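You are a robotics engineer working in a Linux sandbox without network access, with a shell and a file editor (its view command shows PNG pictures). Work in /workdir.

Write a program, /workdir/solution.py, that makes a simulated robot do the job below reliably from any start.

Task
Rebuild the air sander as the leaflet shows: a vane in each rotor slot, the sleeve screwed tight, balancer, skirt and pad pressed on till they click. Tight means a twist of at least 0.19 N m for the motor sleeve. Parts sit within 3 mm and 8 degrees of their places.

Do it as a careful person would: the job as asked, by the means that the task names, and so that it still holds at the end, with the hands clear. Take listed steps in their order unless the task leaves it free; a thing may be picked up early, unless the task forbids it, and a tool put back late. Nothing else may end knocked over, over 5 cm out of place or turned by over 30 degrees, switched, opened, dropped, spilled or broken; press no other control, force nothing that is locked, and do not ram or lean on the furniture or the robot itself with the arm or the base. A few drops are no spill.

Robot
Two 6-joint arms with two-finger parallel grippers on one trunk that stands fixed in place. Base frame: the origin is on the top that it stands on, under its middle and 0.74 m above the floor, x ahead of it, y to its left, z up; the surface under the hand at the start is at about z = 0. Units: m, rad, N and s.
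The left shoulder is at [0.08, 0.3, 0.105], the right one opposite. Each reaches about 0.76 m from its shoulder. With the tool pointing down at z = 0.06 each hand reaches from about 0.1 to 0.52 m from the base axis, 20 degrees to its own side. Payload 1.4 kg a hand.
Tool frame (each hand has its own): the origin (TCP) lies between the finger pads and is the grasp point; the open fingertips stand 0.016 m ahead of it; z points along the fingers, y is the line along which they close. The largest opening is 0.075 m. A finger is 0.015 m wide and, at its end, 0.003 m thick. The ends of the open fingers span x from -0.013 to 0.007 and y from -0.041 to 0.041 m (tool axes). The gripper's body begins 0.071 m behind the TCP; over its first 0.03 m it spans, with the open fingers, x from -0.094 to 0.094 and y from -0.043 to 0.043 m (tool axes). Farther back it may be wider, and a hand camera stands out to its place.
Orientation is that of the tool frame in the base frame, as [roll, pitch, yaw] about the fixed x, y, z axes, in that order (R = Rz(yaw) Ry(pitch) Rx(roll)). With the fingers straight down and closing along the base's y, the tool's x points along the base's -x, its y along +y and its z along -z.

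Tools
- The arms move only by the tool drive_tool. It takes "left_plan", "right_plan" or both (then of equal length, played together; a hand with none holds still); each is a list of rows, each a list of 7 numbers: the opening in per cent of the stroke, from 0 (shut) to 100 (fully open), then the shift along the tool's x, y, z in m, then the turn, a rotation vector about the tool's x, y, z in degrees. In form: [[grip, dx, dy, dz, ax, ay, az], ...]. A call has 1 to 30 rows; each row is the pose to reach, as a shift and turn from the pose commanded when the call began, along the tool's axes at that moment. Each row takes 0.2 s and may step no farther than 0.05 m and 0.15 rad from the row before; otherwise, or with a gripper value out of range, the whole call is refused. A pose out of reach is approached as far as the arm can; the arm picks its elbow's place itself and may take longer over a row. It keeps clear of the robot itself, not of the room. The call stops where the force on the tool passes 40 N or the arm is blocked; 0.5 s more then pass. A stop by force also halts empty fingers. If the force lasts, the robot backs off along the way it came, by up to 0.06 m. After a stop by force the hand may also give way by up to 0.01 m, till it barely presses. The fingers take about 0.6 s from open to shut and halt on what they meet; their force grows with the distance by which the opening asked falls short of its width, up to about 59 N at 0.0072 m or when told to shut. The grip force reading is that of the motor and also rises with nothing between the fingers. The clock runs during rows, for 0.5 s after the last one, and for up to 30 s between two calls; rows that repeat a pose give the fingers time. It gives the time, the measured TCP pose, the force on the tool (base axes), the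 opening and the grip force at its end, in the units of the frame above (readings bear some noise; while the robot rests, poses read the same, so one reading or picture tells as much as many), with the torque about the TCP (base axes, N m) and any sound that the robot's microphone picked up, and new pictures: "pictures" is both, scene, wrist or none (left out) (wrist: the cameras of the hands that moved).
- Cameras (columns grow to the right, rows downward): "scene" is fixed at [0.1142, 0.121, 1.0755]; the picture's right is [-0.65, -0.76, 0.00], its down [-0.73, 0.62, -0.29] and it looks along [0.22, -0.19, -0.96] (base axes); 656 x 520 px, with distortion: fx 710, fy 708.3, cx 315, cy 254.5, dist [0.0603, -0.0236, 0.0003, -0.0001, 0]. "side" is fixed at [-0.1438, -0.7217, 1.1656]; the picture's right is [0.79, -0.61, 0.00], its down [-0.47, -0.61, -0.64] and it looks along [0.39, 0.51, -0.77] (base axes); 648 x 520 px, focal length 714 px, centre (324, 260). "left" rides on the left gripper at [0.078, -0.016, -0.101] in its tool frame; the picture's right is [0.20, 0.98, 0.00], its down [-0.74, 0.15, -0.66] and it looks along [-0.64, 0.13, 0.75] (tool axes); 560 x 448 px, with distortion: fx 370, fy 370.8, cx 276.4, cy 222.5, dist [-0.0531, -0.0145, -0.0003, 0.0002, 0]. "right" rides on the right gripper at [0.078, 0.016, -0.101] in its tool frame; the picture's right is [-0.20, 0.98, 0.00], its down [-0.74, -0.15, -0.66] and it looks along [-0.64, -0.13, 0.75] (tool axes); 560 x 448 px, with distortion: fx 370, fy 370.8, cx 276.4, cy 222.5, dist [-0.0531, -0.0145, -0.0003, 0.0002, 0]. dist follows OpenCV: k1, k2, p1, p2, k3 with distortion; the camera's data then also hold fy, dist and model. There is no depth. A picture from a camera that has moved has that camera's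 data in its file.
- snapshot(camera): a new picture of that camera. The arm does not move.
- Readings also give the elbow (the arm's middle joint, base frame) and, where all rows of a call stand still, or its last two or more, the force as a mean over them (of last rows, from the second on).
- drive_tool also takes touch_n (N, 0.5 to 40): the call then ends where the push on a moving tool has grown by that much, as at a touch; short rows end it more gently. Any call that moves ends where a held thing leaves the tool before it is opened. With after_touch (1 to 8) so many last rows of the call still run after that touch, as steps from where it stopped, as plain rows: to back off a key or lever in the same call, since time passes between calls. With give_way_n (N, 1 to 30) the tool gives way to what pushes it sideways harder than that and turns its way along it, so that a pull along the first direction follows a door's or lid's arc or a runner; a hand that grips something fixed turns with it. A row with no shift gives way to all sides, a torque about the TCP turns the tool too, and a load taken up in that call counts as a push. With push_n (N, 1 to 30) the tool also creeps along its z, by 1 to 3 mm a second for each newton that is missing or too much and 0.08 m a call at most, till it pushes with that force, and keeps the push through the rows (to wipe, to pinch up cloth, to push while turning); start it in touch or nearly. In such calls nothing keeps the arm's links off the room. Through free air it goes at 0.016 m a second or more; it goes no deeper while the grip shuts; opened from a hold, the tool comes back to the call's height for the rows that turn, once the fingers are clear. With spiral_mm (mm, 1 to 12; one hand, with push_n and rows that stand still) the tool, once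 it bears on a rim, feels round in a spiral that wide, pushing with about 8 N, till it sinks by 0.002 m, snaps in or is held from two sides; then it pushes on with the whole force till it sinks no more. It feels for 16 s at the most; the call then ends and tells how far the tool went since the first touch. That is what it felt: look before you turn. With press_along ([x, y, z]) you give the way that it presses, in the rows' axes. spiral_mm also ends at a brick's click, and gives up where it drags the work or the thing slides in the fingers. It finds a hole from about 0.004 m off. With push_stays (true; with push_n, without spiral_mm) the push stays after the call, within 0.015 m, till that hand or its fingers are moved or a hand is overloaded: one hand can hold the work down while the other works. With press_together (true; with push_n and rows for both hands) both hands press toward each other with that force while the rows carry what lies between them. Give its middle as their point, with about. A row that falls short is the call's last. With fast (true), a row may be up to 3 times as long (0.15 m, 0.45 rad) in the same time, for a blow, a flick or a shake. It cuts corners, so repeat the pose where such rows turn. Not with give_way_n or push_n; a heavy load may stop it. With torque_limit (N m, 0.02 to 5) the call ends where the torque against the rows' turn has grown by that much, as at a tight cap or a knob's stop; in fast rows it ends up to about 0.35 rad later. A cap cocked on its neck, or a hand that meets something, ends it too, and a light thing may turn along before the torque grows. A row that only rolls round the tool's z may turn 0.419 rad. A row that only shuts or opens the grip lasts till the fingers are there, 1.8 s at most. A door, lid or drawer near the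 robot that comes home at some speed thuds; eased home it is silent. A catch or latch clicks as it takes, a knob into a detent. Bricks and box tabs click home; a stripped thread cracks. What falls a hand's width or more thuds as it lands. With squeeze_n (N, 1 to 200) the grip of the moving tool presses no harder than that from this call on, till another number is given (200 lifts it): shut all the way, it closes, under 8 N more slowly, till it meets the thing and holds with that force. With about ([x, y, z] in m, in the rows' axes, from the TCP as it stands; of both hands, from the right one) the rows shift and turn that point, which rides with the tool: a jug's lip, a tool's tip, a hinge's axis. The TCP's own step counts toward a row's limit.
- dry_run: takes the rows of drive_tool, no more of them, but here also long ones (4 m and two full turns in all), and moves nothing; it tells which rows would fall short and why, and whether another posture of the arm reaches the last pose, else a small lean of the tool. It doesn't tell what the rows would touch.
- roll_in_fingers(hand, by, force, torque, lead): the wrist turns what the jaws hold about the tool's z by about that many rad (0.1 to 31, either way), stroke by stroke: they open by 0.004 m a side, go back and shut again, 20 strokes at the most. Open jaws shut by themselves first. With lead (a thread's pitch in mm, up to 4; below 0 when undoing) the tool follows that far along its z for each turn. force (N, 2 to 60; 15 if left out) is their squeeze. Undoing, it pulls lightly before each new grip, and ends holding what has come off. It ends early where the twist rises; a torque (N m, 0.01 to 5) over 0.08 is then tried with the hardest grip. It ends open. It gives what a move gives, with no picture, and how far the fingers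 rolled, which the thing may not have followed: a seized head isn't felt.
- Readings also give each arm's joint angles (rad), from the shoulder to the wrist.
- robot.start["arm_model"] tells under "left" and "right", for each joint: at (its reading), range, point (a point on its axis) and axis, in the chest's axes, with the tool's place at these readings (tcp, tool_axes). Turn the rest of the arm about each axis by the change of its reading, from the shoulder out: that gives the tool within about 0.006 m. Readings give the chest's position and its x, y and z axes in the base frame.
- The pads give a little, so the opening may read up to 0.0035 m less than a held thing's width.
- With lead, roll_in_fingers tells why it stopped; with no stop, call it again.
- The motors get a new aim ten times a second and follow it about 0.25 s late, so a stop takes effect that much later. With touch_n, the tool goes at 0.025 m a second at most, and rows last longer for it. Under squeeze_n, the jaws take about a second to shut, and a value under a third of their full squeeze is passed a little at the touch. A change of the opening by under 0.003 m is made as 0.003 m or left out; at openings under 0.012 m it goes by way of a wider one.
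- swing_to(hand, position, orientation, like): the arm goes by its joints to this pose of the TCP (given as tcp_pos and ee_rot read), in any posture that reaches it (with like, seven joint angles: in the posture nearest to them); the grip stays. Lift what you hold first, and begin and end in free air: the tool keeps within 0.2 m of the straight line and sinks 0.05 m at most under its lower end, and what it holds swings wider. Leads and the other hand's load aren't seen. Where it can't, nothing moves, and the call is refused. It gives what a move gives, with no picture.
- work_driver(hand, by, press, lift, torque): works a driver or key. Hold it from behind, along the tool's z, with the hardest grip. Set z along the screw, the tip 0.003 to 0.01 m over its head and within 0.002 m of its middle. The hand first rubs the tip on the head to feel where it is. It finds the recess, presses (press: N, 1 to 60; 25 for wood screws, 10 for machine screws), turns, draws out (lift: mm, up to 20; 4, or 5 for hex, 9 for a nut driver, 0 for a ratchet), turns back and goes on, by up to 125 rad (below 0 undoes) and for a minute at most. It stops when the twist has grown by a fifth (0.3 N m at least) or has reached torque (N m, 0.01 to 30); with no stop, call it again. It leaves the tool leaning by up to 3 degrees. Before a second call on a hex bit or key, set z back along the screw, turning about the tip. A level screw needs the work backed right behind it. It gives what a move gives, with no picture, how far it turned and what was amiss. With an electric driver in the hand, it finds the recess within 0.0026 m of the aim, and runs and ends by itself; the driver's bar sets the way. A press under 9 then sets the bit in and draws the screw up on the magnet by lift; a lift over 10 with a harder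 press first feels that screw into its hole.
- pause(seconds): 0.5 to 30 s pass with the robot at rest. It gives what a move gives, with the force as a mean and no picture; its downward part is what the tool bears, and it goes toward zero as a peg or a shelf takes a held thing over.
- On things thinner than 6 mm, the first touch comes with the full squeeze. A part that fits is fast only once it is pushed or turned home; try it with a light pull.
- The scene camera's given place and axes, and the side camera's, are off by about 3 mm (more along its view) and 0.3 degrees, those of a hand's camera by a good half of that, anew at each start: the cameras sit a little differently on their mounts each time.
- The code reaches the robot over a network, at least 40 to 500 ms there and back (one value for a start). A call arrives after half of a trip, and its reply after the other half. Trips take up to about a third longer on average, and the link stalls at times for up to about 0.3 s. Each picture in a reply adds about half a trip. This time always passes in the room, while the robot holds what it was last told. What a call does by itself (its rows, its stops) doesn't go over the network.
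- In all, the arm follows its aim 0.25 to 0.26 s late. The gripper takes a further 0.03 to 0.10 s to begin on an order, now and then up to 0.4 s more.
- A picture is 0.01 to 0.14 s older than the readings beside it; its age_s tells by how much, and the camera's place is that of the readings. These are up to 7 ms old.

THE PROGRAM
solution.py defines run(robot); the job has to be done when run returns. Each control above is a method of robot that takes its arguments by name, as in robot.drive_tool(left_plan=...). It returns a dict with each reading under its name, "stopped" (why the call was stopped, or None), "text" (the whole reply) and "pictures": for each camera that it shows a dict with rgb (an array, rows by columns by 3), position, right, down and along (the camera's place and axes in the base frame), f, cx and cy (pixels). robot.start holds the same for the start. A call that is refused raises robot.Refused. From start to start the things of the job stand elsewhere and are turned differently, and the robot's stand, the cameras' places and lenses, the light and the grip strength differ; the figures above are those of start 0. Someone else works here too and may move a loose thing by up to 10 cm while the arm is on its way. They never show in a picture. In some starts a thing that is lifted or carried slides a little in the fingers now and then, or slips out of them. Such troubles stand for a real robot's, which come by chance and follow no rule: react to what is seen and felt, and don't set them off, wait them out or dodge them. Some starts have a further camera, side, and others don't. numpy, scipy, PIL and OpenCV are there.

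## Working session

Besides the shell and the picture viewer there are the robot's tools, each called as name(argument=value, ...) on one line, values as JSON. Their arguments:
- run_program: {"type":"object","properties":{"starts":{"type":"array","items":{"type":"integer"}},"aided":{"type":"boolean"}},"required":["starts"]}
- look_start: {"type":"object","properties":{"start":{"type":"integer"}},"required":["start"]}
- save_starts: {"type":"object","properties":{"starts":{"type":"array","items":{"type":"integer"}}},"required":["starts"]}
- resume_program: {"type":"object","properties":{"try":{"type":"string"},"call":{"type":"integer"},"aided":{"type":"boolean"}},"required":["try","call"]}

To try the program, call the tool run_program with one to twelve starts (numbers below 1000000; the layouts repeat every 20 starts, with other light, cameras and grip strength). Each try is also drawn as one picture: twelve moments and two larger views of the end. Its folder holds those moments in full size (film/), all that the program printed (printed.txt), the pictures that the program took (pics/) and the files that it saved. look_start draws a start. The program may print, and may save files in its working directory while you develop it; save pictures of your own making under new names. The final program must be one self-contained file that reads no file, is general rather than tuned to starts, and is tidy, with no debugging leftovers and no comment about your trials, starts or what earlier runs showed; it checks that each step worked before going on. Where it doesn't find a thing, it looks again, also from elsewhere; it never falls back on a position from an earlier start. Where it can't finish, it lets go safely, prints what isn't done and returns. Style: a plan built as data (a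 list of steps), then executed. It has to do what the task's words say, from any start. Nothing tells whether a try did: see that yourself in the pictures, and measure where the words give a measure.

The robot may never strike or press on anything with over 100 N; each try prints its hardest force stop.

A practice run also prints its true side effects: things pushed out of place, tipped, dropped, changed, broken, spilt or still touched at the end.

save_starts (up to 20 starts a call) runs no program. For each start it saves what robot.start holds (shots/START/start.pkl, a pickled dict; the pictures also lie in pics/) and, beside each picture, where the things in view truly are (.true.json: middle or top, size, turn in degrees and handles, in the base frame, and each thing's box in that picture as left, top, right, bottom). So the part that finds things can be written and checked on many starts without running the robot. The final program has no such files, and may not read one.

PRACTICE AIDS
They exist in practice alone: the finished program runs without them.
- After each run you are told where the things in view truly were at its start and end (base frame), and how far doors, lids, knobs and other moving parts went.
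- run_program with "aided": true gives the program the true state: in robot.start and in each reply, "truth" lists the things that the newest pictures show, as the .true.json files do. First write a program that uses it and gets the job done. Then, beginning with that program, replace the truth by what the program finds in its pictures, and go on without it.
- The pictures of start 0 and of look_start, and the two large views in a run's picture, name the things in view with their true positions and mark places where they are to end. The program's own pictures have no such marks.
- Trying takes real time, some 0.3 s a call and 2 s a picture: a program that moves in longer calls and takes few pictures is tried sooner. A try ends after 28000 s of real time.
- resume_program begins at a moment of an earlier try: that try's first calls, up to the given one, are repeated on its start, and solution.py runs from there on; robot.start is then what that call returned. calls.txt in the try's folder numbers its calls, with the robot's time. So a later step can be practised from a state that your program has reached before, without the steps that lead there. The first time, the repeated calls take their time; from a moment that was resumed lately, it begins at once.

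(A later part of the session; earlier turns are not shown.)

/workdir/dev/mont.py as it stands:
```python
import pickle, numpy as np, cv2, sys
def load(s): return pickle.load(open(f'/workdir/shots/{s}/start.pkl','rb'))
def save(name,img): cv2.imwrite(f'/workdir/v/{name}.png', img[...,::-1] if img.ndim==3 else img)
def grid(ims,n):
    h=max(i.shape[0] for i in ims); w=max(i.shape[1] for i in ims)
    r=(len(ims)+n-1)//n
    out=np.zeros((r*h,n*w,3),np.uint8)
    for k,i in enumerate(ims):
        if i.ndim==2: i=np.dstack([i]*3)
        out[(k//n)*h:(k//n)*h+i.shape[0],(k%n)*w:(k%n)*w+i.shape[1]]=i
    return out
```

View /workdir/v/m0.png

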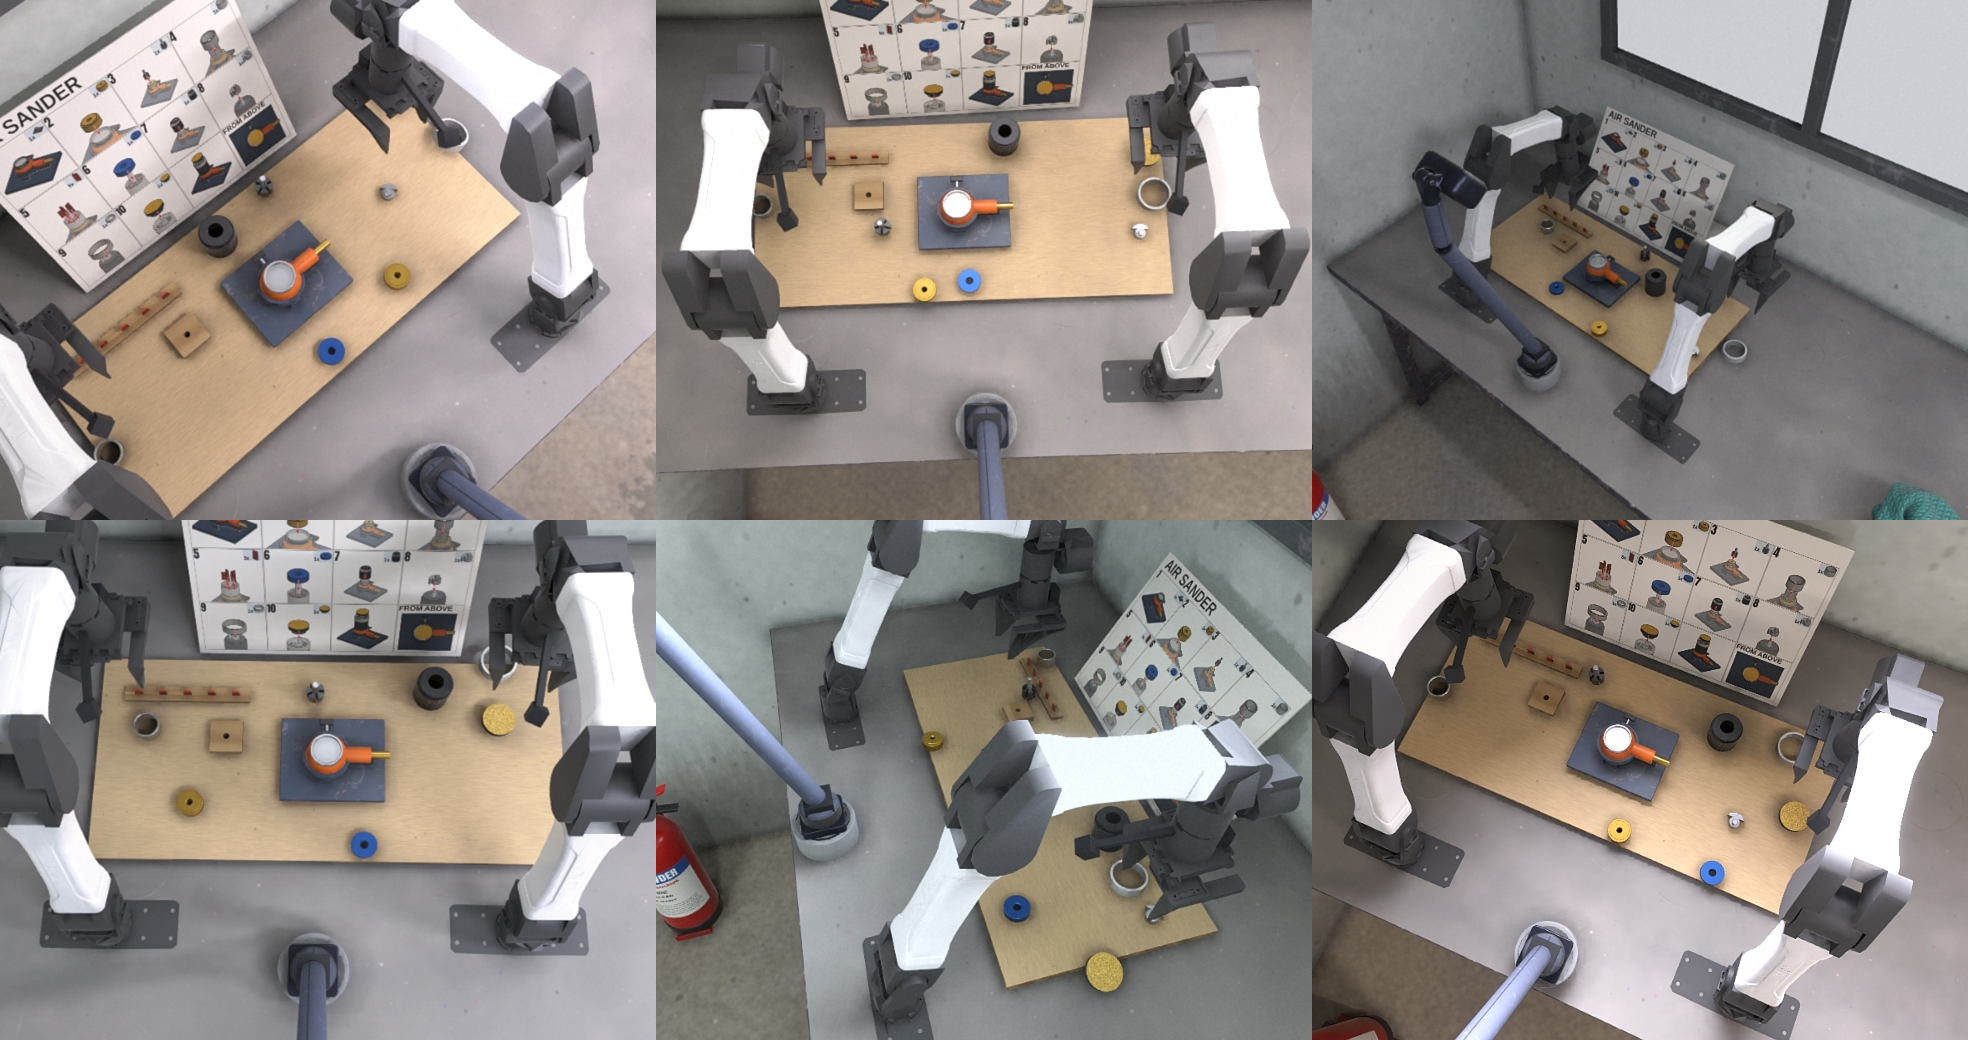

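```bash
cd /workdir/dev; python3 -c "
import json,glob
T={}
for s in range(20):
    seen={}
    for c in ['scene','side','left','right']:
        for i,t in enumerate(json.load(open(f'../shots/{s}/pics/000_{c}.true.json'))['things']):
            k=t['name']+(str(t['centre']) if t['name']=='vane' else '')
            seen[k]=t
    for k,t in seen.items():
        T.setdefault(t['name'],[]).append((s,t))
for n,l in T.items():
    print(n, set(tuple(t['size']) for s,t in l))
    if n=='vane':
        for s in range(20):
            v=[t for ss,t in l if ss==s]; print('  ',s,len(v),v[0]['centre'],v[-1]['centre'],v[0]['yaw'],v[0]['foot_top_z'])
    else:
        print('  '+'; '.join(f\"{s}:({t['centre'][0]:.3f},{t['centre'][1]:.3f},{t['centre'][2]:.3f}) y{t['yaw']:.0f}\"+(f\" T{t['tilt']}\" if t['tilt'] else '') for s,t in l))
"
```

```text
rear end plate {(0.04, 0.04, 0.017)}
  0:(0.256,-0.159,0.021) y-102; 1:(0.225,0.096,0.021) y-57; 2:(0.178,-0.032,0.021) y84; 3:(0.239,0.190,0.021) y38; 4:(0.215,0.155,0.021) y-175; 5:(0.227,-0.026,0.021) y151; 6:(0.243,0.098,0.021) y29; 7:(0.217,0.181,0.021) y147; 8:(0.249,0.077,0.021) y-21; 9:(0.244,-0.046,0.021) y-69; 10:(0.220,0.145,0.021) y-95; 11:(0.257,0.243,0.021) y48; 12:(0.236,0.098,0.021) y-55; 13:(0.173,0.083,0.021) y-117; 14:(0.211,-0.013,0.021) y90; 15:(0.208,-0.087,0.021) y90; 16:(0.269,0.269,0.021) y95; 17:(0.263,0.237,0.021) y-16; 18:(0.229,0.271,0.021) y77; 19:(0.176,-0.075,0.021) y157
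rotor {(0.028, 0.028, 0.056)}
  0:(0.500,-0.097,0.040) y109; 1:(0.335,0.165,0.040) y-39; 2:(0.438,0.031,0.040) y28; 3:(0.415,0.003,0.040) y-168; 4:(0.430,0.228,0.040) y158; 5:(0.466,0.123,0.040) y83; 6:(0.467,0.183,0.040) y161; 7:(0.478,0.184,0.040) y116; 8:(0.501,0.195,0.040) y109; 9:(0.329,0.266,0.026) y88 T90; 10:(0.339,0.135,0.040) y81; 11:(0.461,-0.060,0.040) y98; 12:(0.356,0.143,0.040) y-18; 13:(0.392,0.190,0.040) y-171; 14:(0.460,0.140,0.040) y5; 15:(0.328,0.187,0.040) y90; 16:(0.327,0.227,0.026) y87 T90; 17:(0.434,0.191,0.040) y-117; 18:(0.322,0.256,0.026) y-180 T90; 19:(0.378,0.078,0.026) y48 T90
motor cylinder {(0.04, 0.04, 0.022)}
  0:(0.331,0.326,0.023) y-84; 1:(0.381,0.374,0.023) y-139; 2:(0.360,0.319,0.023) y41; 3:(0.359,0.262,0.023) y65; 4:(0.506,0.333,0.023) y-73; 5:(0.336,0.370,0.023) y68; 6:(0.412,0.428,0.023) y-180; 7:(0.387,0.415,0.023) y-81; 8:(0.368,0.388,0.023) y-120; 9:(0.387,0.384,0.023) y62; 10:(0.333,0.306,0.023) y-54; 11:(0.533,0.342,0.020) y77 T34; 12:(0.369,0.249,0.023) y58; 13:(0.314,0.426,0.023) y159; 14:(0.307,0.282,0.023) y-173; 15:(0.419,0.253,0.023) y-58; 16:(0.333,0.406,0.023) y97; 17:(0.416,0.448,0.020) y89 T32; 18:(0.358,0.398,0.020) y-11 T34; 19:(0.318,0.251,0.023) y-104
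vane {(0.01, 0.003, 0.02)}
   0 5 [0.465, 0.28, 0.022] [0.465, 0.128, 0.022] -90.0 [0.012, 0.032]
   1 5 [0.465, 0.33, 0.022] [0.465, 0.178, 0.022] -90.0 [0.012, 0.032]
   2 5 [0.415, 0.38, 0.022] [0.415, 0.228, 0.022] -90.0 [0.012, 0.032]
   3 5 [0.415, 0.28, 0.022] [0.415, 0.128, 0.022] -90.0 [0.012, 0.032]
   4 5 [0.465, 0.33, 0.022] [0.465, 0.178, 0.022] -90.0 [0.012, 0.032]
   5 5 [0.465, 0.33, 0.022] [0.465, 0.178, 0.022] -90.0 [0.012, 0.032]
   6 4 [0.465, 0.342, 0.022] [0.465, 0.228, 0.022] -90.0 [0.012, 0.032]
   7 5 [0.465, 0.38, 0.022] [0.465, 0.228, 0.022] -90.0 [0.012, 0.032]
   8 5 [0.465, 0.33, 0.022] [0.465, 0.178, 0.022] -90.0 [0.012, 0.032]
   9 5 [0.465, 0.38, 0.022] [0.465, 0.228, 0.022] -90.0 [0.012, 0.032]
   10 5 [0.465, 0.33, 0.022] [0.465, 0.178, 0.022] -90.0 [0.012, 0.032]
   11 5 [0.465, 0.33, 0.022] [0.465, 0.178, 0.022] -90.0 [0.012, 0.032]
   12 5 [0.465, 0.23, 0.022] [0.465, 0.078, 0.022] -90.0 [0.012, 0.032]
   13 5 [0.415, 0.38, 0.022] [0.415, 0.228, 0.022] -90.0 [0.012, 0.032]
   14 5 [0.415, 0.28, 0.022] [0.415, 0.128, 0.022] -90.0 [0.012, 0.032]
   15 5 [0.465, 0.28, 0.022] [0.465, 0.128, 0.022] -90.0 [0.012, 0.032]
   16 4 [0.465, 0.342, 0.022] [0.465, 0.228, 0.022] -90.0 [0.012, 0.032]
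   17 4 [0.465, 0.342, 0.022] [0.465, 0.228, 0.022] -90.0 [0.012, 0.032]
   18 5 [0.415, 0.33, 0.022] [0.415, 0.178, 0.022] -90.0 [0.012, 0.032]
   19 5 [0.415, 0.28, 0.022] [0.415, 0.128, 0.022] -90.0 [0.012, 0.032]
front end plate {(0.04, 0.04, 0.011)}
  0:(0.235,-0.007,0.018) y-140; 1:(0.238,0.019,0.018) y4; 2:(0.211,0.143,0.018) y-178; 3:(0.179,-0.073,0.018) y127; 4:(0.255,-0.223,0.018) y36; 5:(0.224,-0.195,0.018) y167; 6:(0.242,-0.147,0.018) y28; 7:(0.306,-0.251,0.018) y-127; 8:(0.265,-0.111,0.018) y15; 9:(0.292,-0.174,0.018) y-66; 10:(0.239,-0.025,0.018) y13; 11:(0.283,-0.228,0.018) y-6; 12:(0.261,-0.223,0.018) y-172; 13:(0.201,-0.007,0.018) y-17; 14:(0.232,-0.215,0.018) y6; 15:(0.229,-0.257,0.018) y30; 16:(0.254,0.048,0.018) y-154; 17:(0.206,0.013,0.018) y135; 18:(0.205,0.064,0.018) y175; 19:(0.204,-0.300,0.018) y-116
motor sleeve {(0.055, 0.055, 0.055)}
  0:(0.481,0.010,0.039) y-32; 1:(0.488,-0.050,0.039) y-179; 2:(0.374,-0.054,0.039) y-179; 3:(0.422,-0.179,0.039) y146; 4:(0.440,-0.137,0.039) y46; 5:(0.455,-0.125,0.039) y-105; 6:(0.477,-0.047,0.039) y13; 7:(0.453,-0.079,0.039) y-26; 8:(0.391,-0.140,0.039) y29; 9:(0.486,-0.093,0.039) y-155; 10:(0.494,-0.076,0.039) y104; 11:(0.475,-0.182,0.039) y69; 12:(0.433,-0.227,0.039) y-38; 13:(0.360,-0.085,0.039) y-90; 14:(0.427,-0.015,0.039) y0; 15:(0.473,-0.149,0.039) y81; 16:(0.410,-0.085,0.039) y-90; 17:(0.326,-0.059,0.039) y98; 18:(0.273,-0.119,0.039) y21; 19:(0.415,-0.163,0.039) y-52
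balancer {(0.026, 0.03, 0.02)}
  0:(0.368,-0.244,0.022) y132; 1:(0.314,-0.279,0.022) y177; 2:(0.270,-0.250,0.022) y141; 3:(0.344,-0.436,0.010) y-112; 4:(0.443,-0.286,0.022) y-144; 5:(0.321,-0.198,0.022) y-179; 6:(0.389,-0.176,0.022) y77; 7:(0.384,-0.211,0.022) y144; 8:(0.325,-0.307,0.022) y-97; 9:(0.314,-0.292,0.016) y24 T33; 10:(0.318,-0.344,0.010) y132; 11:(0.405,-0.241,0.022) y50; 12:(0.400,-0.472,0.010) y-145; 13:(0.427,-0.227,0.022) y102; 14:(0.460,-0.334,0.022) y-135; 15:(0.373,-0.349,0.022) y-123; 16:(0.330,-0.209,0.022) y-107; 17:(0.332,-0.299,0.010) y81; 18:(0.391,-0.381,0.010) y160; 19:(0.279,-0.309,0.022) y2
dust skirt {(0.057, 0.057, 0.018)}
  0:(0.376,-0.388,0.019) y117 T21; 1:(0.379,-0.307,0.021) y94; 2:(0.339,-0.322,0.009) y-48; 3:(0.473,-0.285,0.021) y136; 4:(0.435,-0.220,0.021) y-90; 5:(0.480,-0.245,0.021) y-16; 6:(0.418,-0.321,0.009) y178; 7:(0.523,-0.210,0.021) y18; 8:(0.427,-0.388,0.009) y53; 9:(0.388,-0.287,0.019) y103 T22; 10:(0.401,-0.249,0.021) y-57; 11:(0.375,-0.319,0.021) y147; 12:(0.492,-0.347,0.021) y80; 13:(0.329,-0.182,0.021) y-40; 14:(0.324,-0.274,0.021) y-78; 15:(0.518,-0.301,0.021) y136; 16:(0.460,-0.203,0.021) y-65; 17:(0.475,-0.306,0.015) y101 T13; 18:(0.385,-0.220,0.021) y-90; 19:(0.317,-0.402,0.016) y132 T14
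sanding pad {(0.05, 0.05, 0.022)}
  0:(0.484,-0.369,0.023) y1; 1:(0.454,-0.298,0.023) y-19; 2:(0.460,-0.177,0.023) y7; 3:(0.375,-0.280,0.023) y36; 4:(0.337,-0.346,0.017) y-176 T23; 5:(0.365,-0.286,0.023) y-122; 6:(0.334,-0.295,0.017) y54 T24; 7:(0.351,-0.328,0.011) y-5; 8:(0.458,-0.300,0.023) y-56; 9:(0.482,-0.274,0.023) y83; 10:(0.492,-0.294,0.023) y25; 11:(0.480,-0.308,0.023) y56; 12:(0.364,-0.339,0.023) y58; 13:(0.352,-0.306,0.011) y74; 14:(0.283,-0.362,0.023) y-170; 15:(0.429,-0.420,0.011) y-40; 16:(0.391,-0.323,0.011) y105; 17:(0.521,-0.222,0.023) y105; 18:(0.320,-0.340,0.019) y106 T32; 19:(0.474,-0.282,0.023) y29
clamped sander body {(0.164, 0.13, 0.068)}
  0:(0.360,-0.027,0.046) y-90; 1:(0.360,0.023,0.046) y-90; 2:(0.310,0.073,0.046) y-90; 3:(0.310,-0.027,0.046) y-90; 4:(0.360,0.023,0.046) y-90; 5:(0.360,0.023,0.046) y-90; 6:(0.360,0.073,0.046) y-90; 7:(0.360,0.073,0.046) y-90; 8:(0.360,0.023,0.046) y-90; 9:(0.360,0.073,0.046) y-90; 10:(0.360,0.023,0.046) y-90; 11:(0.360,0.023,0.046) y-90; 12:(0.360,-0.077,0.046) y-90; 13:(0.310,0.073,0.046) y-90; 14:(0.310,-0.027,0.046) y-90; 15:(0.360,-0.027,0.046) y-90; 16:(0.360,0.073,0.046) y-90; 17:(0.360,0.073,0.046) y-90; 18:(0.310,0.023,0.046) y-90; 19:(0.310,-0.027,0.046) y-90
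sander work board {(0.72, 0.32, 0.024)}
  0:(0.365,-0.020,0.012) y-90; 1:(0.365,0.030,0.012) y-90; 2:(0.315,0.080,0.012) y-90; 3:(0.315,-0.020,0.012) y-90; 4:(0.365,0.030,0.012) y-90; 5:(0.365,0.030,0.012) y-90; 6:(0.365,0.080,0.012) y-90; 7:(0.365,0.080,0.012) y-90; 8:(0.365,0.030,0.012) y-90; 9:(0.365,0.080,0.012) y-90; 10:(0.365,0.030,0.012) y-90; 11:(0.365,0.030,0.012) y-90; 12:(0.365,-0.070,0.012) y-90; 13:(0.315,0.080,0.012) y-90; 14:(0.315,-0.020,0.012) y-90; 15:(0.365,-0.020,0.012) y-90; 16:(0.365,0.080,0.012) y-90; 17:(0.365,0.080,0.012) y-90; 18:(0.315,0.030,0.012) y-90; 19:(0.315,-0.020,0.012) y-90
leaflet {(0.42, 0.193, 0.265)}
  0:(0.646,0.005,0.133) y-91; 1:(0.643,0.022,0.133) y-88; 2:(0.597,0.127,0.133) y-89; 3:(0.587,-0.020,0.133) y-90; 4:(0.642,0.062,0.133) y-91; 5:(0.644,0.017,0.133) y-90; 6:(0.637,0.080,0.133) y-90; 7:(0.643,0.083,0.133) y-89; 8:(0.637,0.030,0.133) y-90; 9:(0.638,0.022,0.133) y-90; 10:(0.643,0.039,0.133) y-91; 11:(0.643,0.008,0.133) y-91; 12:(0.638,-0.054,0.133) y-90; 13:(0.591,0.079,0.133) y-89; 14:(0.587,-0.020,0.133) y-90; 15:(0.643,-0.016,0.133) y-89; 16:(0.637,0.080,0.133) y-90; 17:(0.641,0.066,0.133) y-89; 18:(0.589,0.044,0.133) y-89; 19:(0.595,-0.016,0.133) y-89
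```

```bash
cd /workdir/dev; python3 -c "
from mont import *
save('m2',grid([load(s)['pictures']['scene']['rgb'] for s in (9,12,16,17,18,19)],3))
im=load(0)['pictures']['scene']['rgb']
save('z0',cv2.resize(im[0:300,0:310],None,fx=4,fy=4,interpolation=cv2.INTER_CUBIC))
"
```

```text
(no output)
```

View /workdir/v/m2.png

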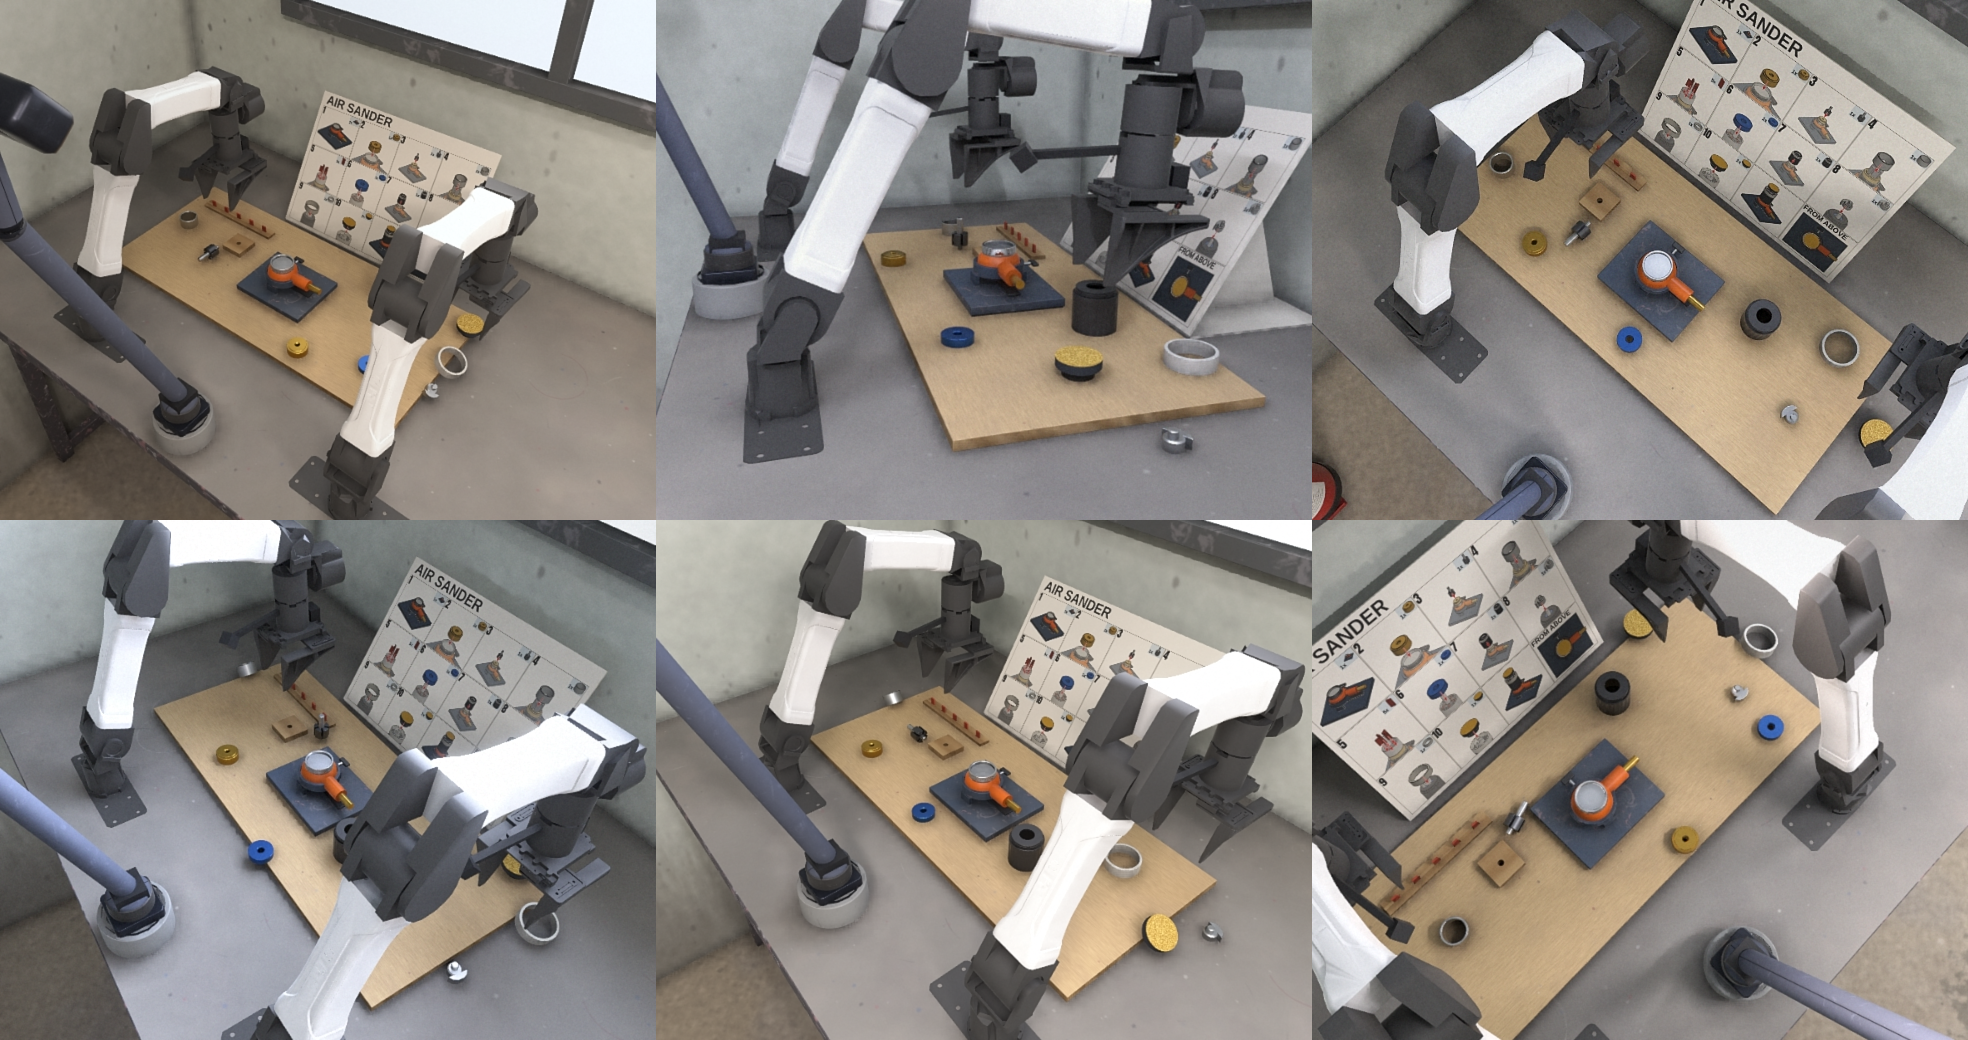

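look_start(start=9)

```text
time: 0.0
left_tcp_pos: [0.3985, 0.2929, 0.1192]
left_ee_rot: [-3.126, -0.005, -3.135]
left_ft_force: [0.0, 0.2, -0.3]
left_torque: [0.0, 0.02, 0.02]
left_finger_gap: 0.0752
left_grip_force: 0.1
left_joint angles: [0.012, 0.438, 0.0, 1.312, 1.396, 1.555, 0.019]
left_elbow: [0.1921, 0.298, 0.344]
right_tcp_pos: [0.3964, -0.2953, 0.126]
right_ee_rot: [3.126, -0.03, -3.124]
right_ft_force: [0.3, 0.1, 0.6]
right_torque: [0.03, 0.02, 0.01]
right_finger_gap: 0.0752
right_grip_force: 0.0
right_joint angles: [0.009, 0.457, 0.0, 1.264, 1.452, 1.555, -0.009]
right_elbow: [0.1961, -0.2991, 0.342]
chest position: [-0.0, -0.0001, 0.1051]
chest axes: [[1.0, 0.0, 0.0], [0.0, 1.0, 0.0], [0.0, 0.0, 1.0]]
pictures: runs/002_start9/pics/000_scene.png, runs/002_start9/pics/000_right.png, runs/002_start9/pics/000_left.png, runs/002_start9/pics/000_side.png
```

```bash
cd /workdir/dev; cat > kin.py <<'E'
import numpy as np
from scipy.spatial.transform import Rotation as Rot

def rv(v): return Rot.from_rotvec(np.asarray(v,float)).as_matrix()
def lg(R): return Rot.from_matrix(R).as_rotvec()
def rpy(a): return Rot.from_euler('xyz',a).as_matrix()
def torpy(R): return Rot.from_matrix(R).as_euler('xyz')
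def unit(v):
    v=np.asarray(v,float); return v/np.linalg.norm(v)
def pose(R,p):
    T=np.eye(4); T[:3,:3]=R; T[:3,3]=p; return T
def inv(T): return pose(T[:3,:3].T,-T[:3,:3].T@T[:3,3])
ACT=[0,1,3,4,5,6]
class Kin:
    def __init__(s,start,hand):
        m=start['arm_model'][hand]; c=np.array(start['chest position']); A=np.array(start['chest axes']).T
        s.at=np.array(m['at'])[ACT]; s.rng=np.array(m['range'])[ACT]
        s.pt=np.array(m['point'])[ACT]@A.T+c
        s.ax=np.array([unit(a) for a in np.array(m['axis'])[ACT]@A.T])
        U,_,V=np.linalg.svd(A@np.array(m['tool_axes']).T)
        s.T0=pose(U@V,A@np.array(m['tcp'])+c)
    def fk(s,q,jac=False):
        T=np.eye(4); P=[];W=[]
        for i in range(6):
            P.append(T[:3,:3]@s.pt[i]+T[:3,3]); W.append(T[:3,:3]@s.ax[i])
            R=rv(s.ax[i]*(q[i]-s.at[i])); T=T@pose(R,s.pt[i]-R@s.pt[i])
        T=T@s.T0
        if not jac: return T
        W=np.array(W);P=np.array(P)
        return T,np.vstack([np.cross(W,T[:3,3]-P).T,W.T])
    def ik(s,T,q=None):
        q=np.array(s.at if q is None else q,float)
        for _ in range(40):
            F,J=s.fk(q,True)
            e=np.r_[T[:3,3]-F[:3,3],lg(T[:3,:3]@F[:3,:3].T)]
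            if np.abs(e).max()<1e-5: return q
            d=np.linalg.solve(J.T@J+1e-5*np.eye(6),J.T@e)
            q=q+d*min(1,0.4/np.abs(d).max())
        return None
    def margin(s,q):
        return -9 if q is None else min((q-s.rng[:,0]).min(),(s.rng[:,1]-q).min())
DOWN=np.diag([-1.,1,-1])
def tool(yaw,lean=0,roll=0):
    "fingers leaning outward by lean toward heading yaw, then rolled (deg)"
    return rv([0,0,np.radians(yaw)])@rv([0,-np.radians(lean),0])@DOWN@rv([0,0,np.radians(roll)])
E
python3 -c "
from kin import *; from mont import *
d=load(0); K=Kin(d,'right')
print(K.fk(np.array(d['right_joint angles'])[ACT]), rpy(d['right_ee_rot']))
print('min lean for r,z (margin .03)')
for z in [0.01,0.03,0.06,0.08,0.1,0.12,0.14,0.16,0.18,0.2,0.25]:
    row=[]
    for r in [0.15,0.2,0.25,0.3,0.35,0.38,0.4,0.42,0.45,0.48,0.52,0.56]:
        for lean in range(-40,90):
            q=K.ik(pose(tool(0,lean),[0.06+r,-0.3,z]))
            if K.margin(q)>0.03: break
        row.append(lean)
    print(z,row)
"
```

```text
[[-0.99986887  0.00704908 -0.01457948  0.39928685]
 [ 0.00684995  0.99988319  0.0136631  -0.29403907]
 [ 0.01467409  0.01356143 -0.99980036  0.12171781]
 [ 0.          0.          0.          1.        ]] [[-0.99985027  0.00680946 -0.01590788]
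 [ 0.00659176  0.99988446  0.01369741]
 [ 0.01599932  0.0135905  -0.99977964]]
min lean for r,z (margin .03)
0.01 [-40, -40, -37, -29, -20, -15, -12, -9, -3, 3, 12, 21]
0.03 [-40, -40, -33, -25, -18, -13, -10, -6, -1, 5, 14, 23]
0.06 [-40, -34, -27, -20, -13, -9, -6, -3, 2, 8, 16, 25]
0.08 [-35, -29, -23, -17, -10, -6, -3, 0, 4, 10, 18, 27]
0.1 [-26, -22, -18, -13, -7, -3, 0, 2, 7, 12, 20, 29]
0.12 [-17, -16, -13, -8, -3, 0, 3, 5, 10, 15, 23, 31]
0.14 [-9, -10, -8, -4, 0, 3, 6, 8, 13, 17, 25, 34]
0.16 [0, -3, -2, 0, 4, 7, 9, 12, 16, 20, 28, 36]
0.18 [7, 3, 3, 4, 8, 10, 13, 15, 19, 23, 31, 39]
0.2 [14, 9, 8, 9, 12, 14, 16, 18, 22, 26, 34, 41]
0.25 [28, 22, 20, 20, 21, 23, 25, 27, 30, 35, 42, 49]
```

```bash
cd /workdir/dev; cat > xlib.py <<'E'
import pickle, time
class Log:
    def __init__(s,robot):
        s.r=robot; s.n=0; s.start=robot.start; s.Refused=robot.Refused; s.rec=[('start',{},robot.start)]; s.tag=''
    def __getattr__(s,name):
        f=getattr(s.r,name)
        def g(*a,**k):
            r=f(*a,**k); s.rec.append((name,dict(k,_a=a,_tag=s.tag),r)); return r
        return g
    def dump(s): pickle.dump(s.rec,open('log.pkl','wb'))
def meas(r,h): return pose(rpy(r[h+'_ee_rot']),r[h+'_tcp_pos'])
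BASE={'left':np.array([.06,.3]),'right':np.array([.06,-.3])}
def head(h,p): d=np.array(p[:2])-BASE[h]; return np.degrees(np.arctan2(d[1],d[0]))
E
cat > x1.py <<'E'
def run(robot):
    R=Log(robot)
    try: go(R)
    finally: R.dump()
def go(R):
    def sw(h,p,lean,roll=0,yaw=None,pic=True):
        M=tool(head(h,p) if yaw is None else yaw,lean,roll)
        try: r=R.swing_to(hand=h,position=list(map(float,p)),orientation=torpy(M).tolist())
        except R.Refused as e:
            print('refused',p,e); return
        print(h,p,lean,roll,'->',np.round((meas(r,h)[:3,3]-p)*1000,1),np.round(np.degrees(lg(meas(r,h)[:3,:3]@M.T)),1),r['time'],r['stopped'],r[h+'_ft_force'])
        if pic: r=R.snapshot(camera=h)
        return r
    r=sw('left',[.45,.2,.25],45); print(r['text']); print(r.keys())
    for p,l in [([.54,.14,.2],45),([.54,.05,.2],45),([.50,.14,.13],35),([.50,.06,.14],35)]:
        sw('left',p,l,0,-10)
    sw('left',[.3,.3,.2],20)
    sw('right',[.45,-.2,.25],45)
    for p,l in [([.54,-.14,.2],45),([.54,-.05,.2],45),([.50,-.14,.14],35),([.50,-.04,.14],35)]:
        sw('right',p,l,0,10)
    sw('right',[.35,-.04,.16],20)
    sw('right',[.35,-.04,.11],10)
    sw('right',[.256,-.159,.07],0)
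    sw('right',[.235,-.007,.07],0)
    sw('right',[.368,-.244,.07],0)
    sw('right',[.376,-.388,.08],0)
    sw('right',[.484,-.369,.08],10)
    sw('right',[.48,-.097,.11],20)
    sw('right',[.47,.0,.11],25)
    sw('right',[.3,-.3,.2],20)
    sw('left',[.331,.326,.07],0)
    sw('left',[.465,.24,.07],10)
    sw('left',[.36,.13,.07],10)
    sw('left',[.35,.0,.11],10)
    R.snapshot(camera='scene')
E
cat kin.py xlib.py x1.py > ../solution.py
```

```text
(no output)
```

run_program(starts=[0], aided=true)

```text
start 0: the program ran to its end; ended at 30 s after 51 calls; force stops 0; side effects: none; picture: runs/003_start0/film.png
truly, at the start (base frame, m): rear end plate middle [0.256, -0.159, 0.021], turned -102.0 degrees; rotor middle [0.5, -0.097, 0.04], turned 109.0 degrees; motor cylinder middle [0.331, 0.326, 0.023], turned -84.0 degrees; vane middle [0.465, 0.28, 0.022], turned -90.0 degrees; vane middle [0.465, 0.242, 0.022], turned -90.0 degrees; vane middle [0.465, 0.204, 0.022], turned -90.0 degrees; vane middle [0.465, 0.166, 0.022], turned -90.0 degrees; vane middle [0.465, 0.128, 0.022], turned -90.0 degrees; front end plate middle [0.235, -0.007, 0.018], turned -140.0 degrees; motor sleeve middle [0.481, 0.01, 0.039], turned -32.0 degrees; balancer middle [0.368, -0.244, 0.022], turned 132.0 degrees; dust skirt middle [0.376, -0.388, 0.019], turned 117.0 degrees; sanding pad middle [0.484, -0.369, 0.023], turned 1.0 degrees; clamped sander body middle [0.36, -0.027, 0.046], turned -90.0 degrees; sander work board middle [0.365, -0.02, 0.012], turned -90.0 degrees; leaflet middle [0.646, 0.005, 0.133], turned -91.0 degrees
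truly, at the end (base frame, m): rear end plate middle [0.256, -0.159, 0.021], turned -102.0 degrees; rotor middle [0.5, -0.097, 0.04], turned 109.0 degrees; motor cylinder middle [0.331, 0.326, 0.023], turned -84.0 degrees; vane middle [0.465, 0.28, 0.022], turned -90.0 degrees; vane middle [0.465, 0.242, 0.022], turned -90.0 degrees; vane middle [0.465, 0.204, 0.022], turned -90.0 degrees; vane middle [0.465, 0.166, 0.022], turned -90.0 degrees; vane middle [0.465, 0.128, 0.022], turned -90.0 degrees; front end plate middle [0.235, -0.007, 0.018], turned -140.0 degrees; motor sleeve middle [0.481, 0.01, 0.039], turned -32.0 degrees; balancer middle [0.368, -0.244, 0.022], turned 132.0 degrees; dust skirt middle [0.376, -0.388, 0.019], turned 117.0 degrees; sanding pad middle [0.484, -0.369, 0.023], turned 1.0 degrees; clamped sander body middle [0.36, -0.027, 0.046], turned -90.0 degrees; sander work board middle [0.365, -0.02, 0.012], turned -90.0 degrees; leaflet middle [0.646, 0.005, 0.133], turned -91.0 degrees
left [0.45, 0.2, 0.25] 45 0 -> [-8.2  1.6 16.2] [-0.9 -0.6  0.7] 1.1 None [0.8, -1.0, 6.2]
taken
dict_keys(['stopped', 'text', 'taken', 'truth', 'pictures'])
left [0.54, 0.14, 0.2] 45 0 -> [-10.4   2.4 -13.3] [ 0.8  3.  -1.8] 2.2 None [-8.8, 3.5, -5.9]
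left [0.54, 0.05, 0.2] 45 0 -> [-1.7 -8.5  6. ] [-1.2 -1.  -2.8] 3.3 None [-9.4, 4.9, -6.3]
left [0.5, 0.14, 0.13] 35 0 -> [ -3.1   5.  -12.4] [1.5 2.5 1.9] 4.6 None [8.9, -3.6, 2.0]
left [0.5, 0.06, 0.14] 35 0 -> [ 0.4 -6.7  9.6] [-1.9 -2.  -2.4] 5.7 None [-8.2, 4.2, -4.3]
left [0.3, 0.3, 0.2] 20 0 -> [5.7 2.1 8. ] [ 1.1 -2.7  1.8] 7.1 None [-1.6, -2.0, 1.9]
right [0.45, -0.2, 0.25] 45 0 -> [-10.1   0.1  12.7] [ 0.9  0.  -0.1] 8.3 None [0.7, 0.0, 5.9]
right [0.54, -0.14, 0.2] 45 0 -> [-11.7  -1.1 -14.7] [-0.9  3.3  1.9] 9.4 None [-8.7, -4.1, -6.8]
right [0.54, -0.05, 0.2] 45 0 -> [-2.1 10.1  5.2] [ 1.2 -1.1  2.8] 10.5 None [-10.1, -4.7, -6.6]
right [0.5, -0.14, 0.14] 35 0 -> [ -2.1  -6.6 -10.7] [-1.7  2.3 -1.9] 11.8 None [9.1, 3.1, 2.2]
right [0.5, -0.04, 0.14] 35 0 -> [-2.6 10.   5.2] [ 1.5 -1.2  3. ] 12.9 None [-9.7, -5.6, -5.0]
right [0.35, -0.04, 0.16] 20 0 -> [8.5 8.1 4.2] [ 1.2 -2.3 -2.8] 14.0 None [3.1, 3.7, 4.7]
right [0.35, -0.04, 0.11] 10 0 -> [-1.   0.6 -4.4] [-0.1 -0.4 -0.4] 15.0 None [-5.5, -3.4, -5.6]
right [0.256, -0.159, 0.07] 0 0 -> [-3.6 -2.8  0.4] [-1.6  1.4 -0.5] 16.3 None [3.0, 2.7, 0.9]
right [0.235, -0.007, 0.07] 0 0 -> [-0.7  4.4 -0.9] [ 1.6 -0.9 -0. ] 17.5 None [-4.4, -5.2, -2.1]
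right [0.368, -0.244, 0.07] 0 0 -> [ 4.1 -2.3 -4. ] [-0.6  0.5 -0.1] 19.0 None [8.3, 0.2, 1.0]
right [0.376, -0.388, 0.08] 0 0 -> [ 1.1 -5.1  2.9] [-0.9 -1.7  0.1] 20.2 None [-7.2, 0.7, -2.0]
right [0.484, -0.369, 0.08] 10 0 -> [-3.2 -0.2  3.4] [-0.3 -0.3  0.3] 21.3 None [-9.8, 2.0, -1.9]
right [0.48, -0.097, 0.11] 20 0 -> [-11.6   8.   -4.8] [-0.   1.8  1. ] 22.6 None [-5.4, -0.4, -1.5]
right [0.47, 0.0, 0.11] 25 0 -> [-10.    1.5   3.3] [-0.   0.6  0.2] 23.7 None [-9.9, -4.8, -3.8]
right [0.3, -0.3, 0.2] 20 0 -> [ 4.3 -0.5  5.6] [-0.5 -1.6  0.2] 25.2 None [-0.3, 0.8, 2.4]
left [0.331, 0.326, 0.07] 0 0 -> [-3.5 -2.1  1.6] [ 0.   0.7 -0.4] 26.4 None [0.8, -0.9, 0.4]
left [0.465, 0.24, 0.07] 10 0 -> [-1.8 -1.2  2.6] [-0.3 -0.7  0.1] 27.6 None [-9.4, 0.9, -2.9]
left [0.36, 0.13, 0.07] 10 0 -> [-5.4 -2.7 -1.2] [0.5 1.9 0.1] 28.8 None [3.7, -4.0, 2.5]
left [0.35, 0.0, 0.11] 10 0 -> [ 0.9 -6.5  4.7] [-2.2 -1.3  0.3] 30.0 None [-8.3, 6.5, -3.7]
```

```bash
cd /workdir; ls runs/003_start0 runs/003_start0/pics | head -80; head -20 runs/003_start0/calls.txt; ls; cd dev; cat >> mont.py <<'E'
import glob,os
def run(n): return pickle.load(open(glob.glob(f'/workdir/runs/{int(n):03d}_*/**/log.pkl',recursive=True)[0],'rb'))
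def pics(rec): return [(i,c,p) for i,(n,k,r) in enumerate(rec) if r and 'pictures' in r for c,p in r['pictures'].items()]
def up(im,f=2): return cv2.resize(im,None,fx=f,fy=f,interpolation=cv2.INTER_CUBIC)
E
python3 -c "
from mont import *
P=pics(run(3)); print([(i,c) for i,c,p in P])
L=[up(p['rgb'][::-1,::-1].copy(),1.6) for i,c,p in P[4:]]
save('a',grid([L[i] for i in (1,2,7,8)],2))
"
```

```text
runs/003_start0:
calls.txt
film
film.png
log.pkl
pics
printed.txt
solution.py

runs/003_start0/pics:
000_left.json
000_left.png
000_right.json
000_right.png
000_scene.json
000_scene.png
000_side.json
000_side.png
002_left.json
002_left.png
004_left.json
004_left.png
006_left.json
006_left.png
008_left.json
008_left.png
011_left.json
011_left.png
013_left.json
013_left.png
015_right.json
015_right.png
017_right.json
017_right.png
019_right.json
019_right.png
022_right.json
022_right.png
024_right.json
024_right.png
026_right.json
026_right.png
028_right.json
028_right.png
030_right.json
030_right.png
033_right.json
033_right.png
035_right.json
035_right.png
037_right.json
037_right.png
039_right.json
039_right.png
042_right.json
042_right.png
044_right.json
044_right.png
046_right.json
046_right.png
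048_left.json
048_left.png
050_left.json
050_left.png
053_left.json
053_left.png
055_left.json
055_left.png
056_scene.json
056_scene.png
1 1.1 s swing_to
2 1.1 s snapshot
3 2.2 s swing_to
4 2.3 s snapshot
5 3.3 s swing_to
6 3.4 s snapshot
7 4.6 s swing_to
8 4.7 s snapshot
9 5.7 s swing_to
10 5.8 s snapshot
11 7.1 s swing_to
12 7.2 s snapshot
13 8.3 s swing_to
14 8.3 s snapshot
15 9.4 s swing_to
16 9.5 s snapshot
17 10.5 s swing_to
18 10.6 s snapshot
19 11.8 s swing_to
20 11.8 s snapshot
dev
pics
runs
shots
solution.py
start0
v
[(0, 'scene'), (0, 'right'), (0, 'left'), (0, 'side'), (2, 'left'), (4, 'left'), (6, 'left'), (8, 'left'), (10, 'left'), (12, 'left'), (14, 'right'), (16, 'right'), (18, 'right'), (20, 'right'), (22, 'right'), (24, 'right'), (26, 'right'), (28, 'right'), (30, 'right'), (32, 'right'), (34, 'right'), (36, 'right'), (38, 'right'), (40, 'right'), (42, 'right'), (44, 'left'), (46, 'left'), (48, 'left'), (50, 'left'), (51, 'scene')]
```

View /workdir/v/a.png

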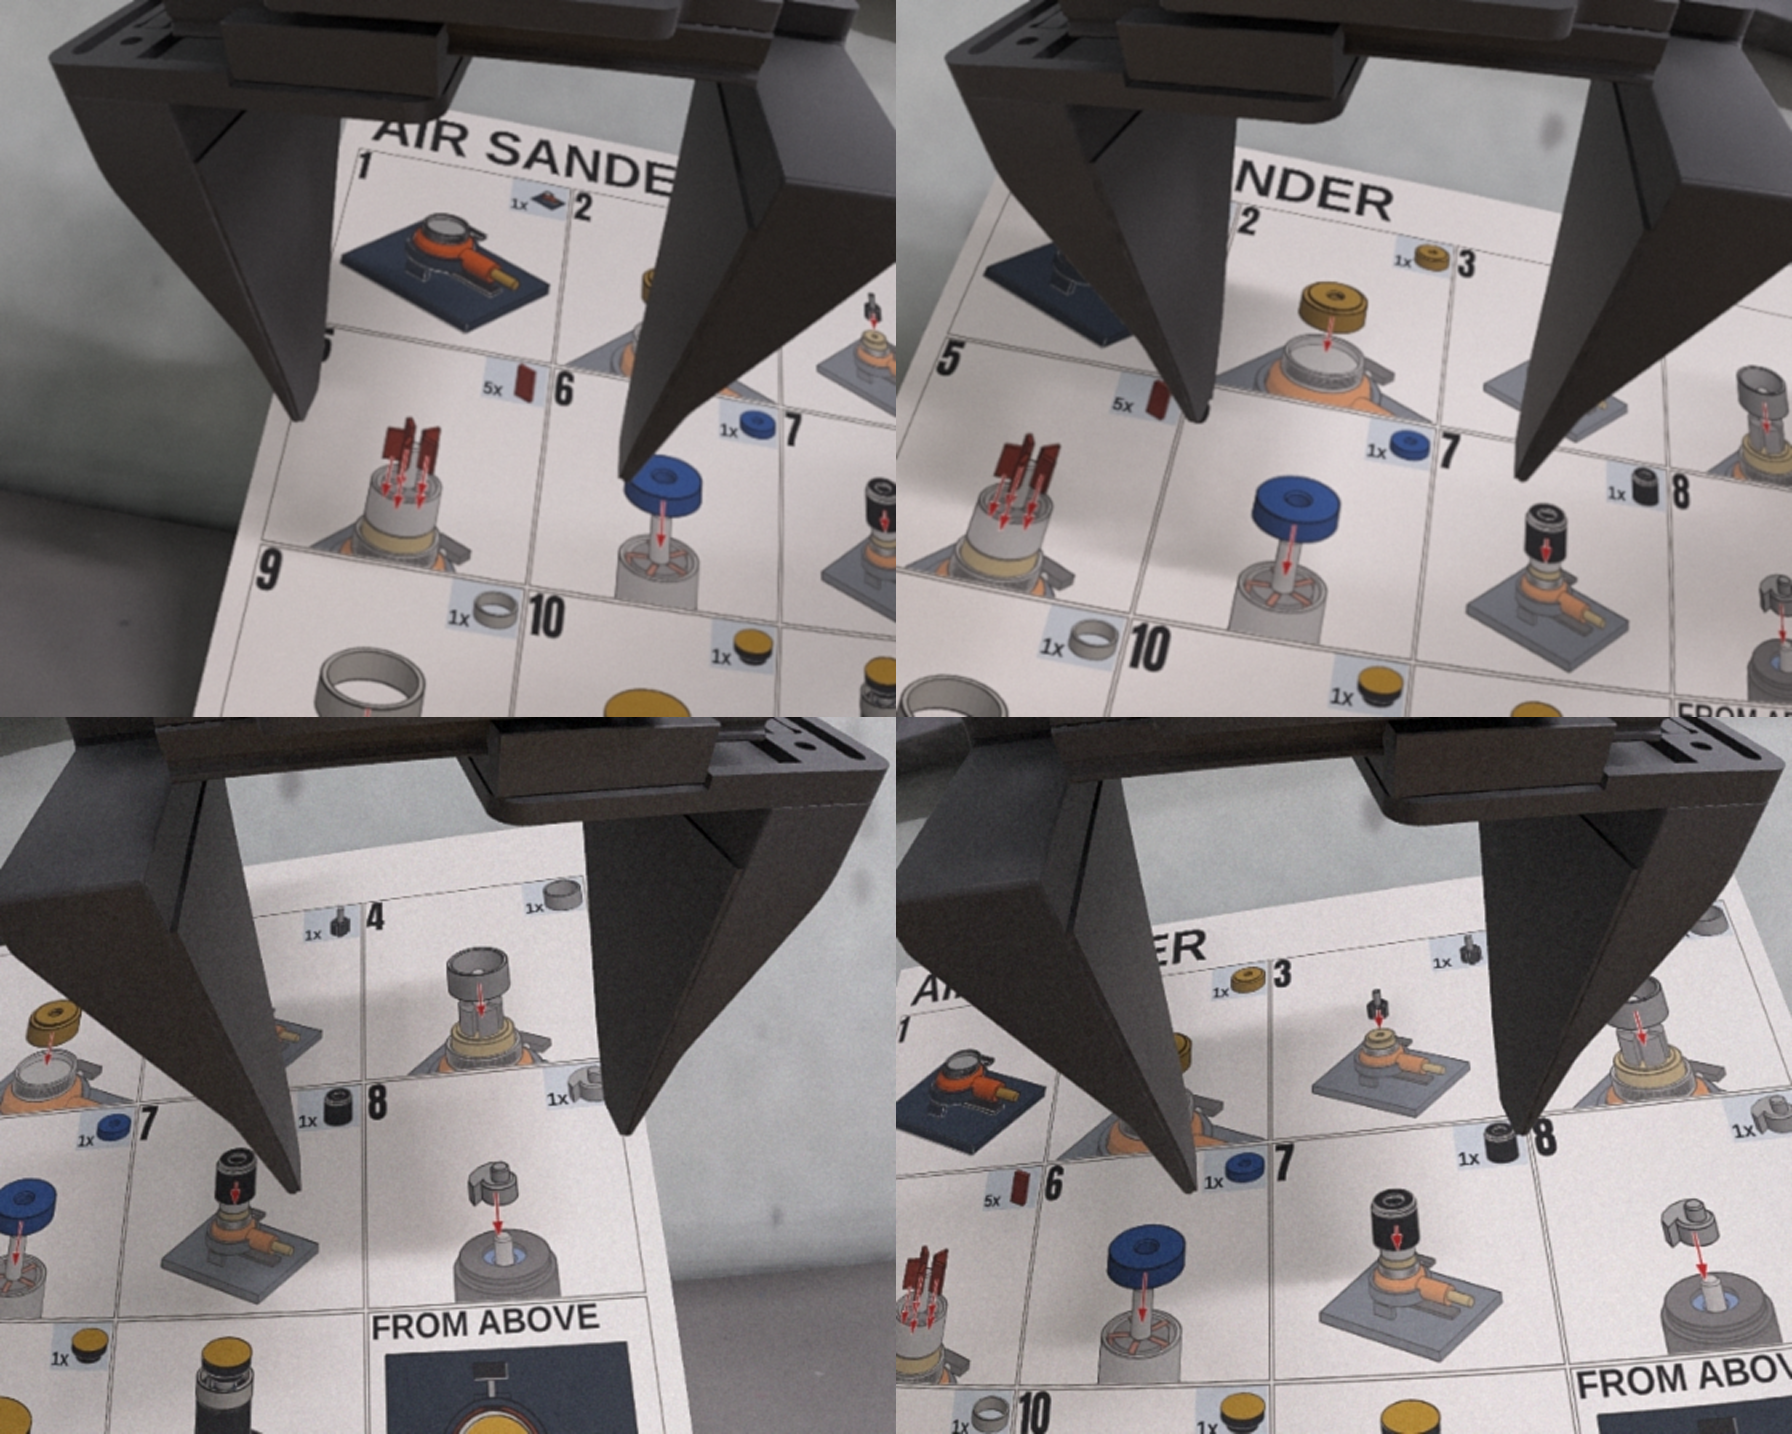

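```bash
cd /workdir/dev; python3 -c "
from mont import *
P=pics(run(3))
L=[up(p['rgb'][::-1,::-1].copy(),1.6) for i,c,p in P[4:]]
save('a',grid([L[i] for i in (3,4,9,10)],2))
L=[up(p['rgb'][::-1,::-1].copy(),1.15) for i,c,p in P[4:]]
save('b',grid([L[i] for i in (12,13,14,15,16,17,18,19,21,22,23,24)],3))
"
```

```text
(no output)
```

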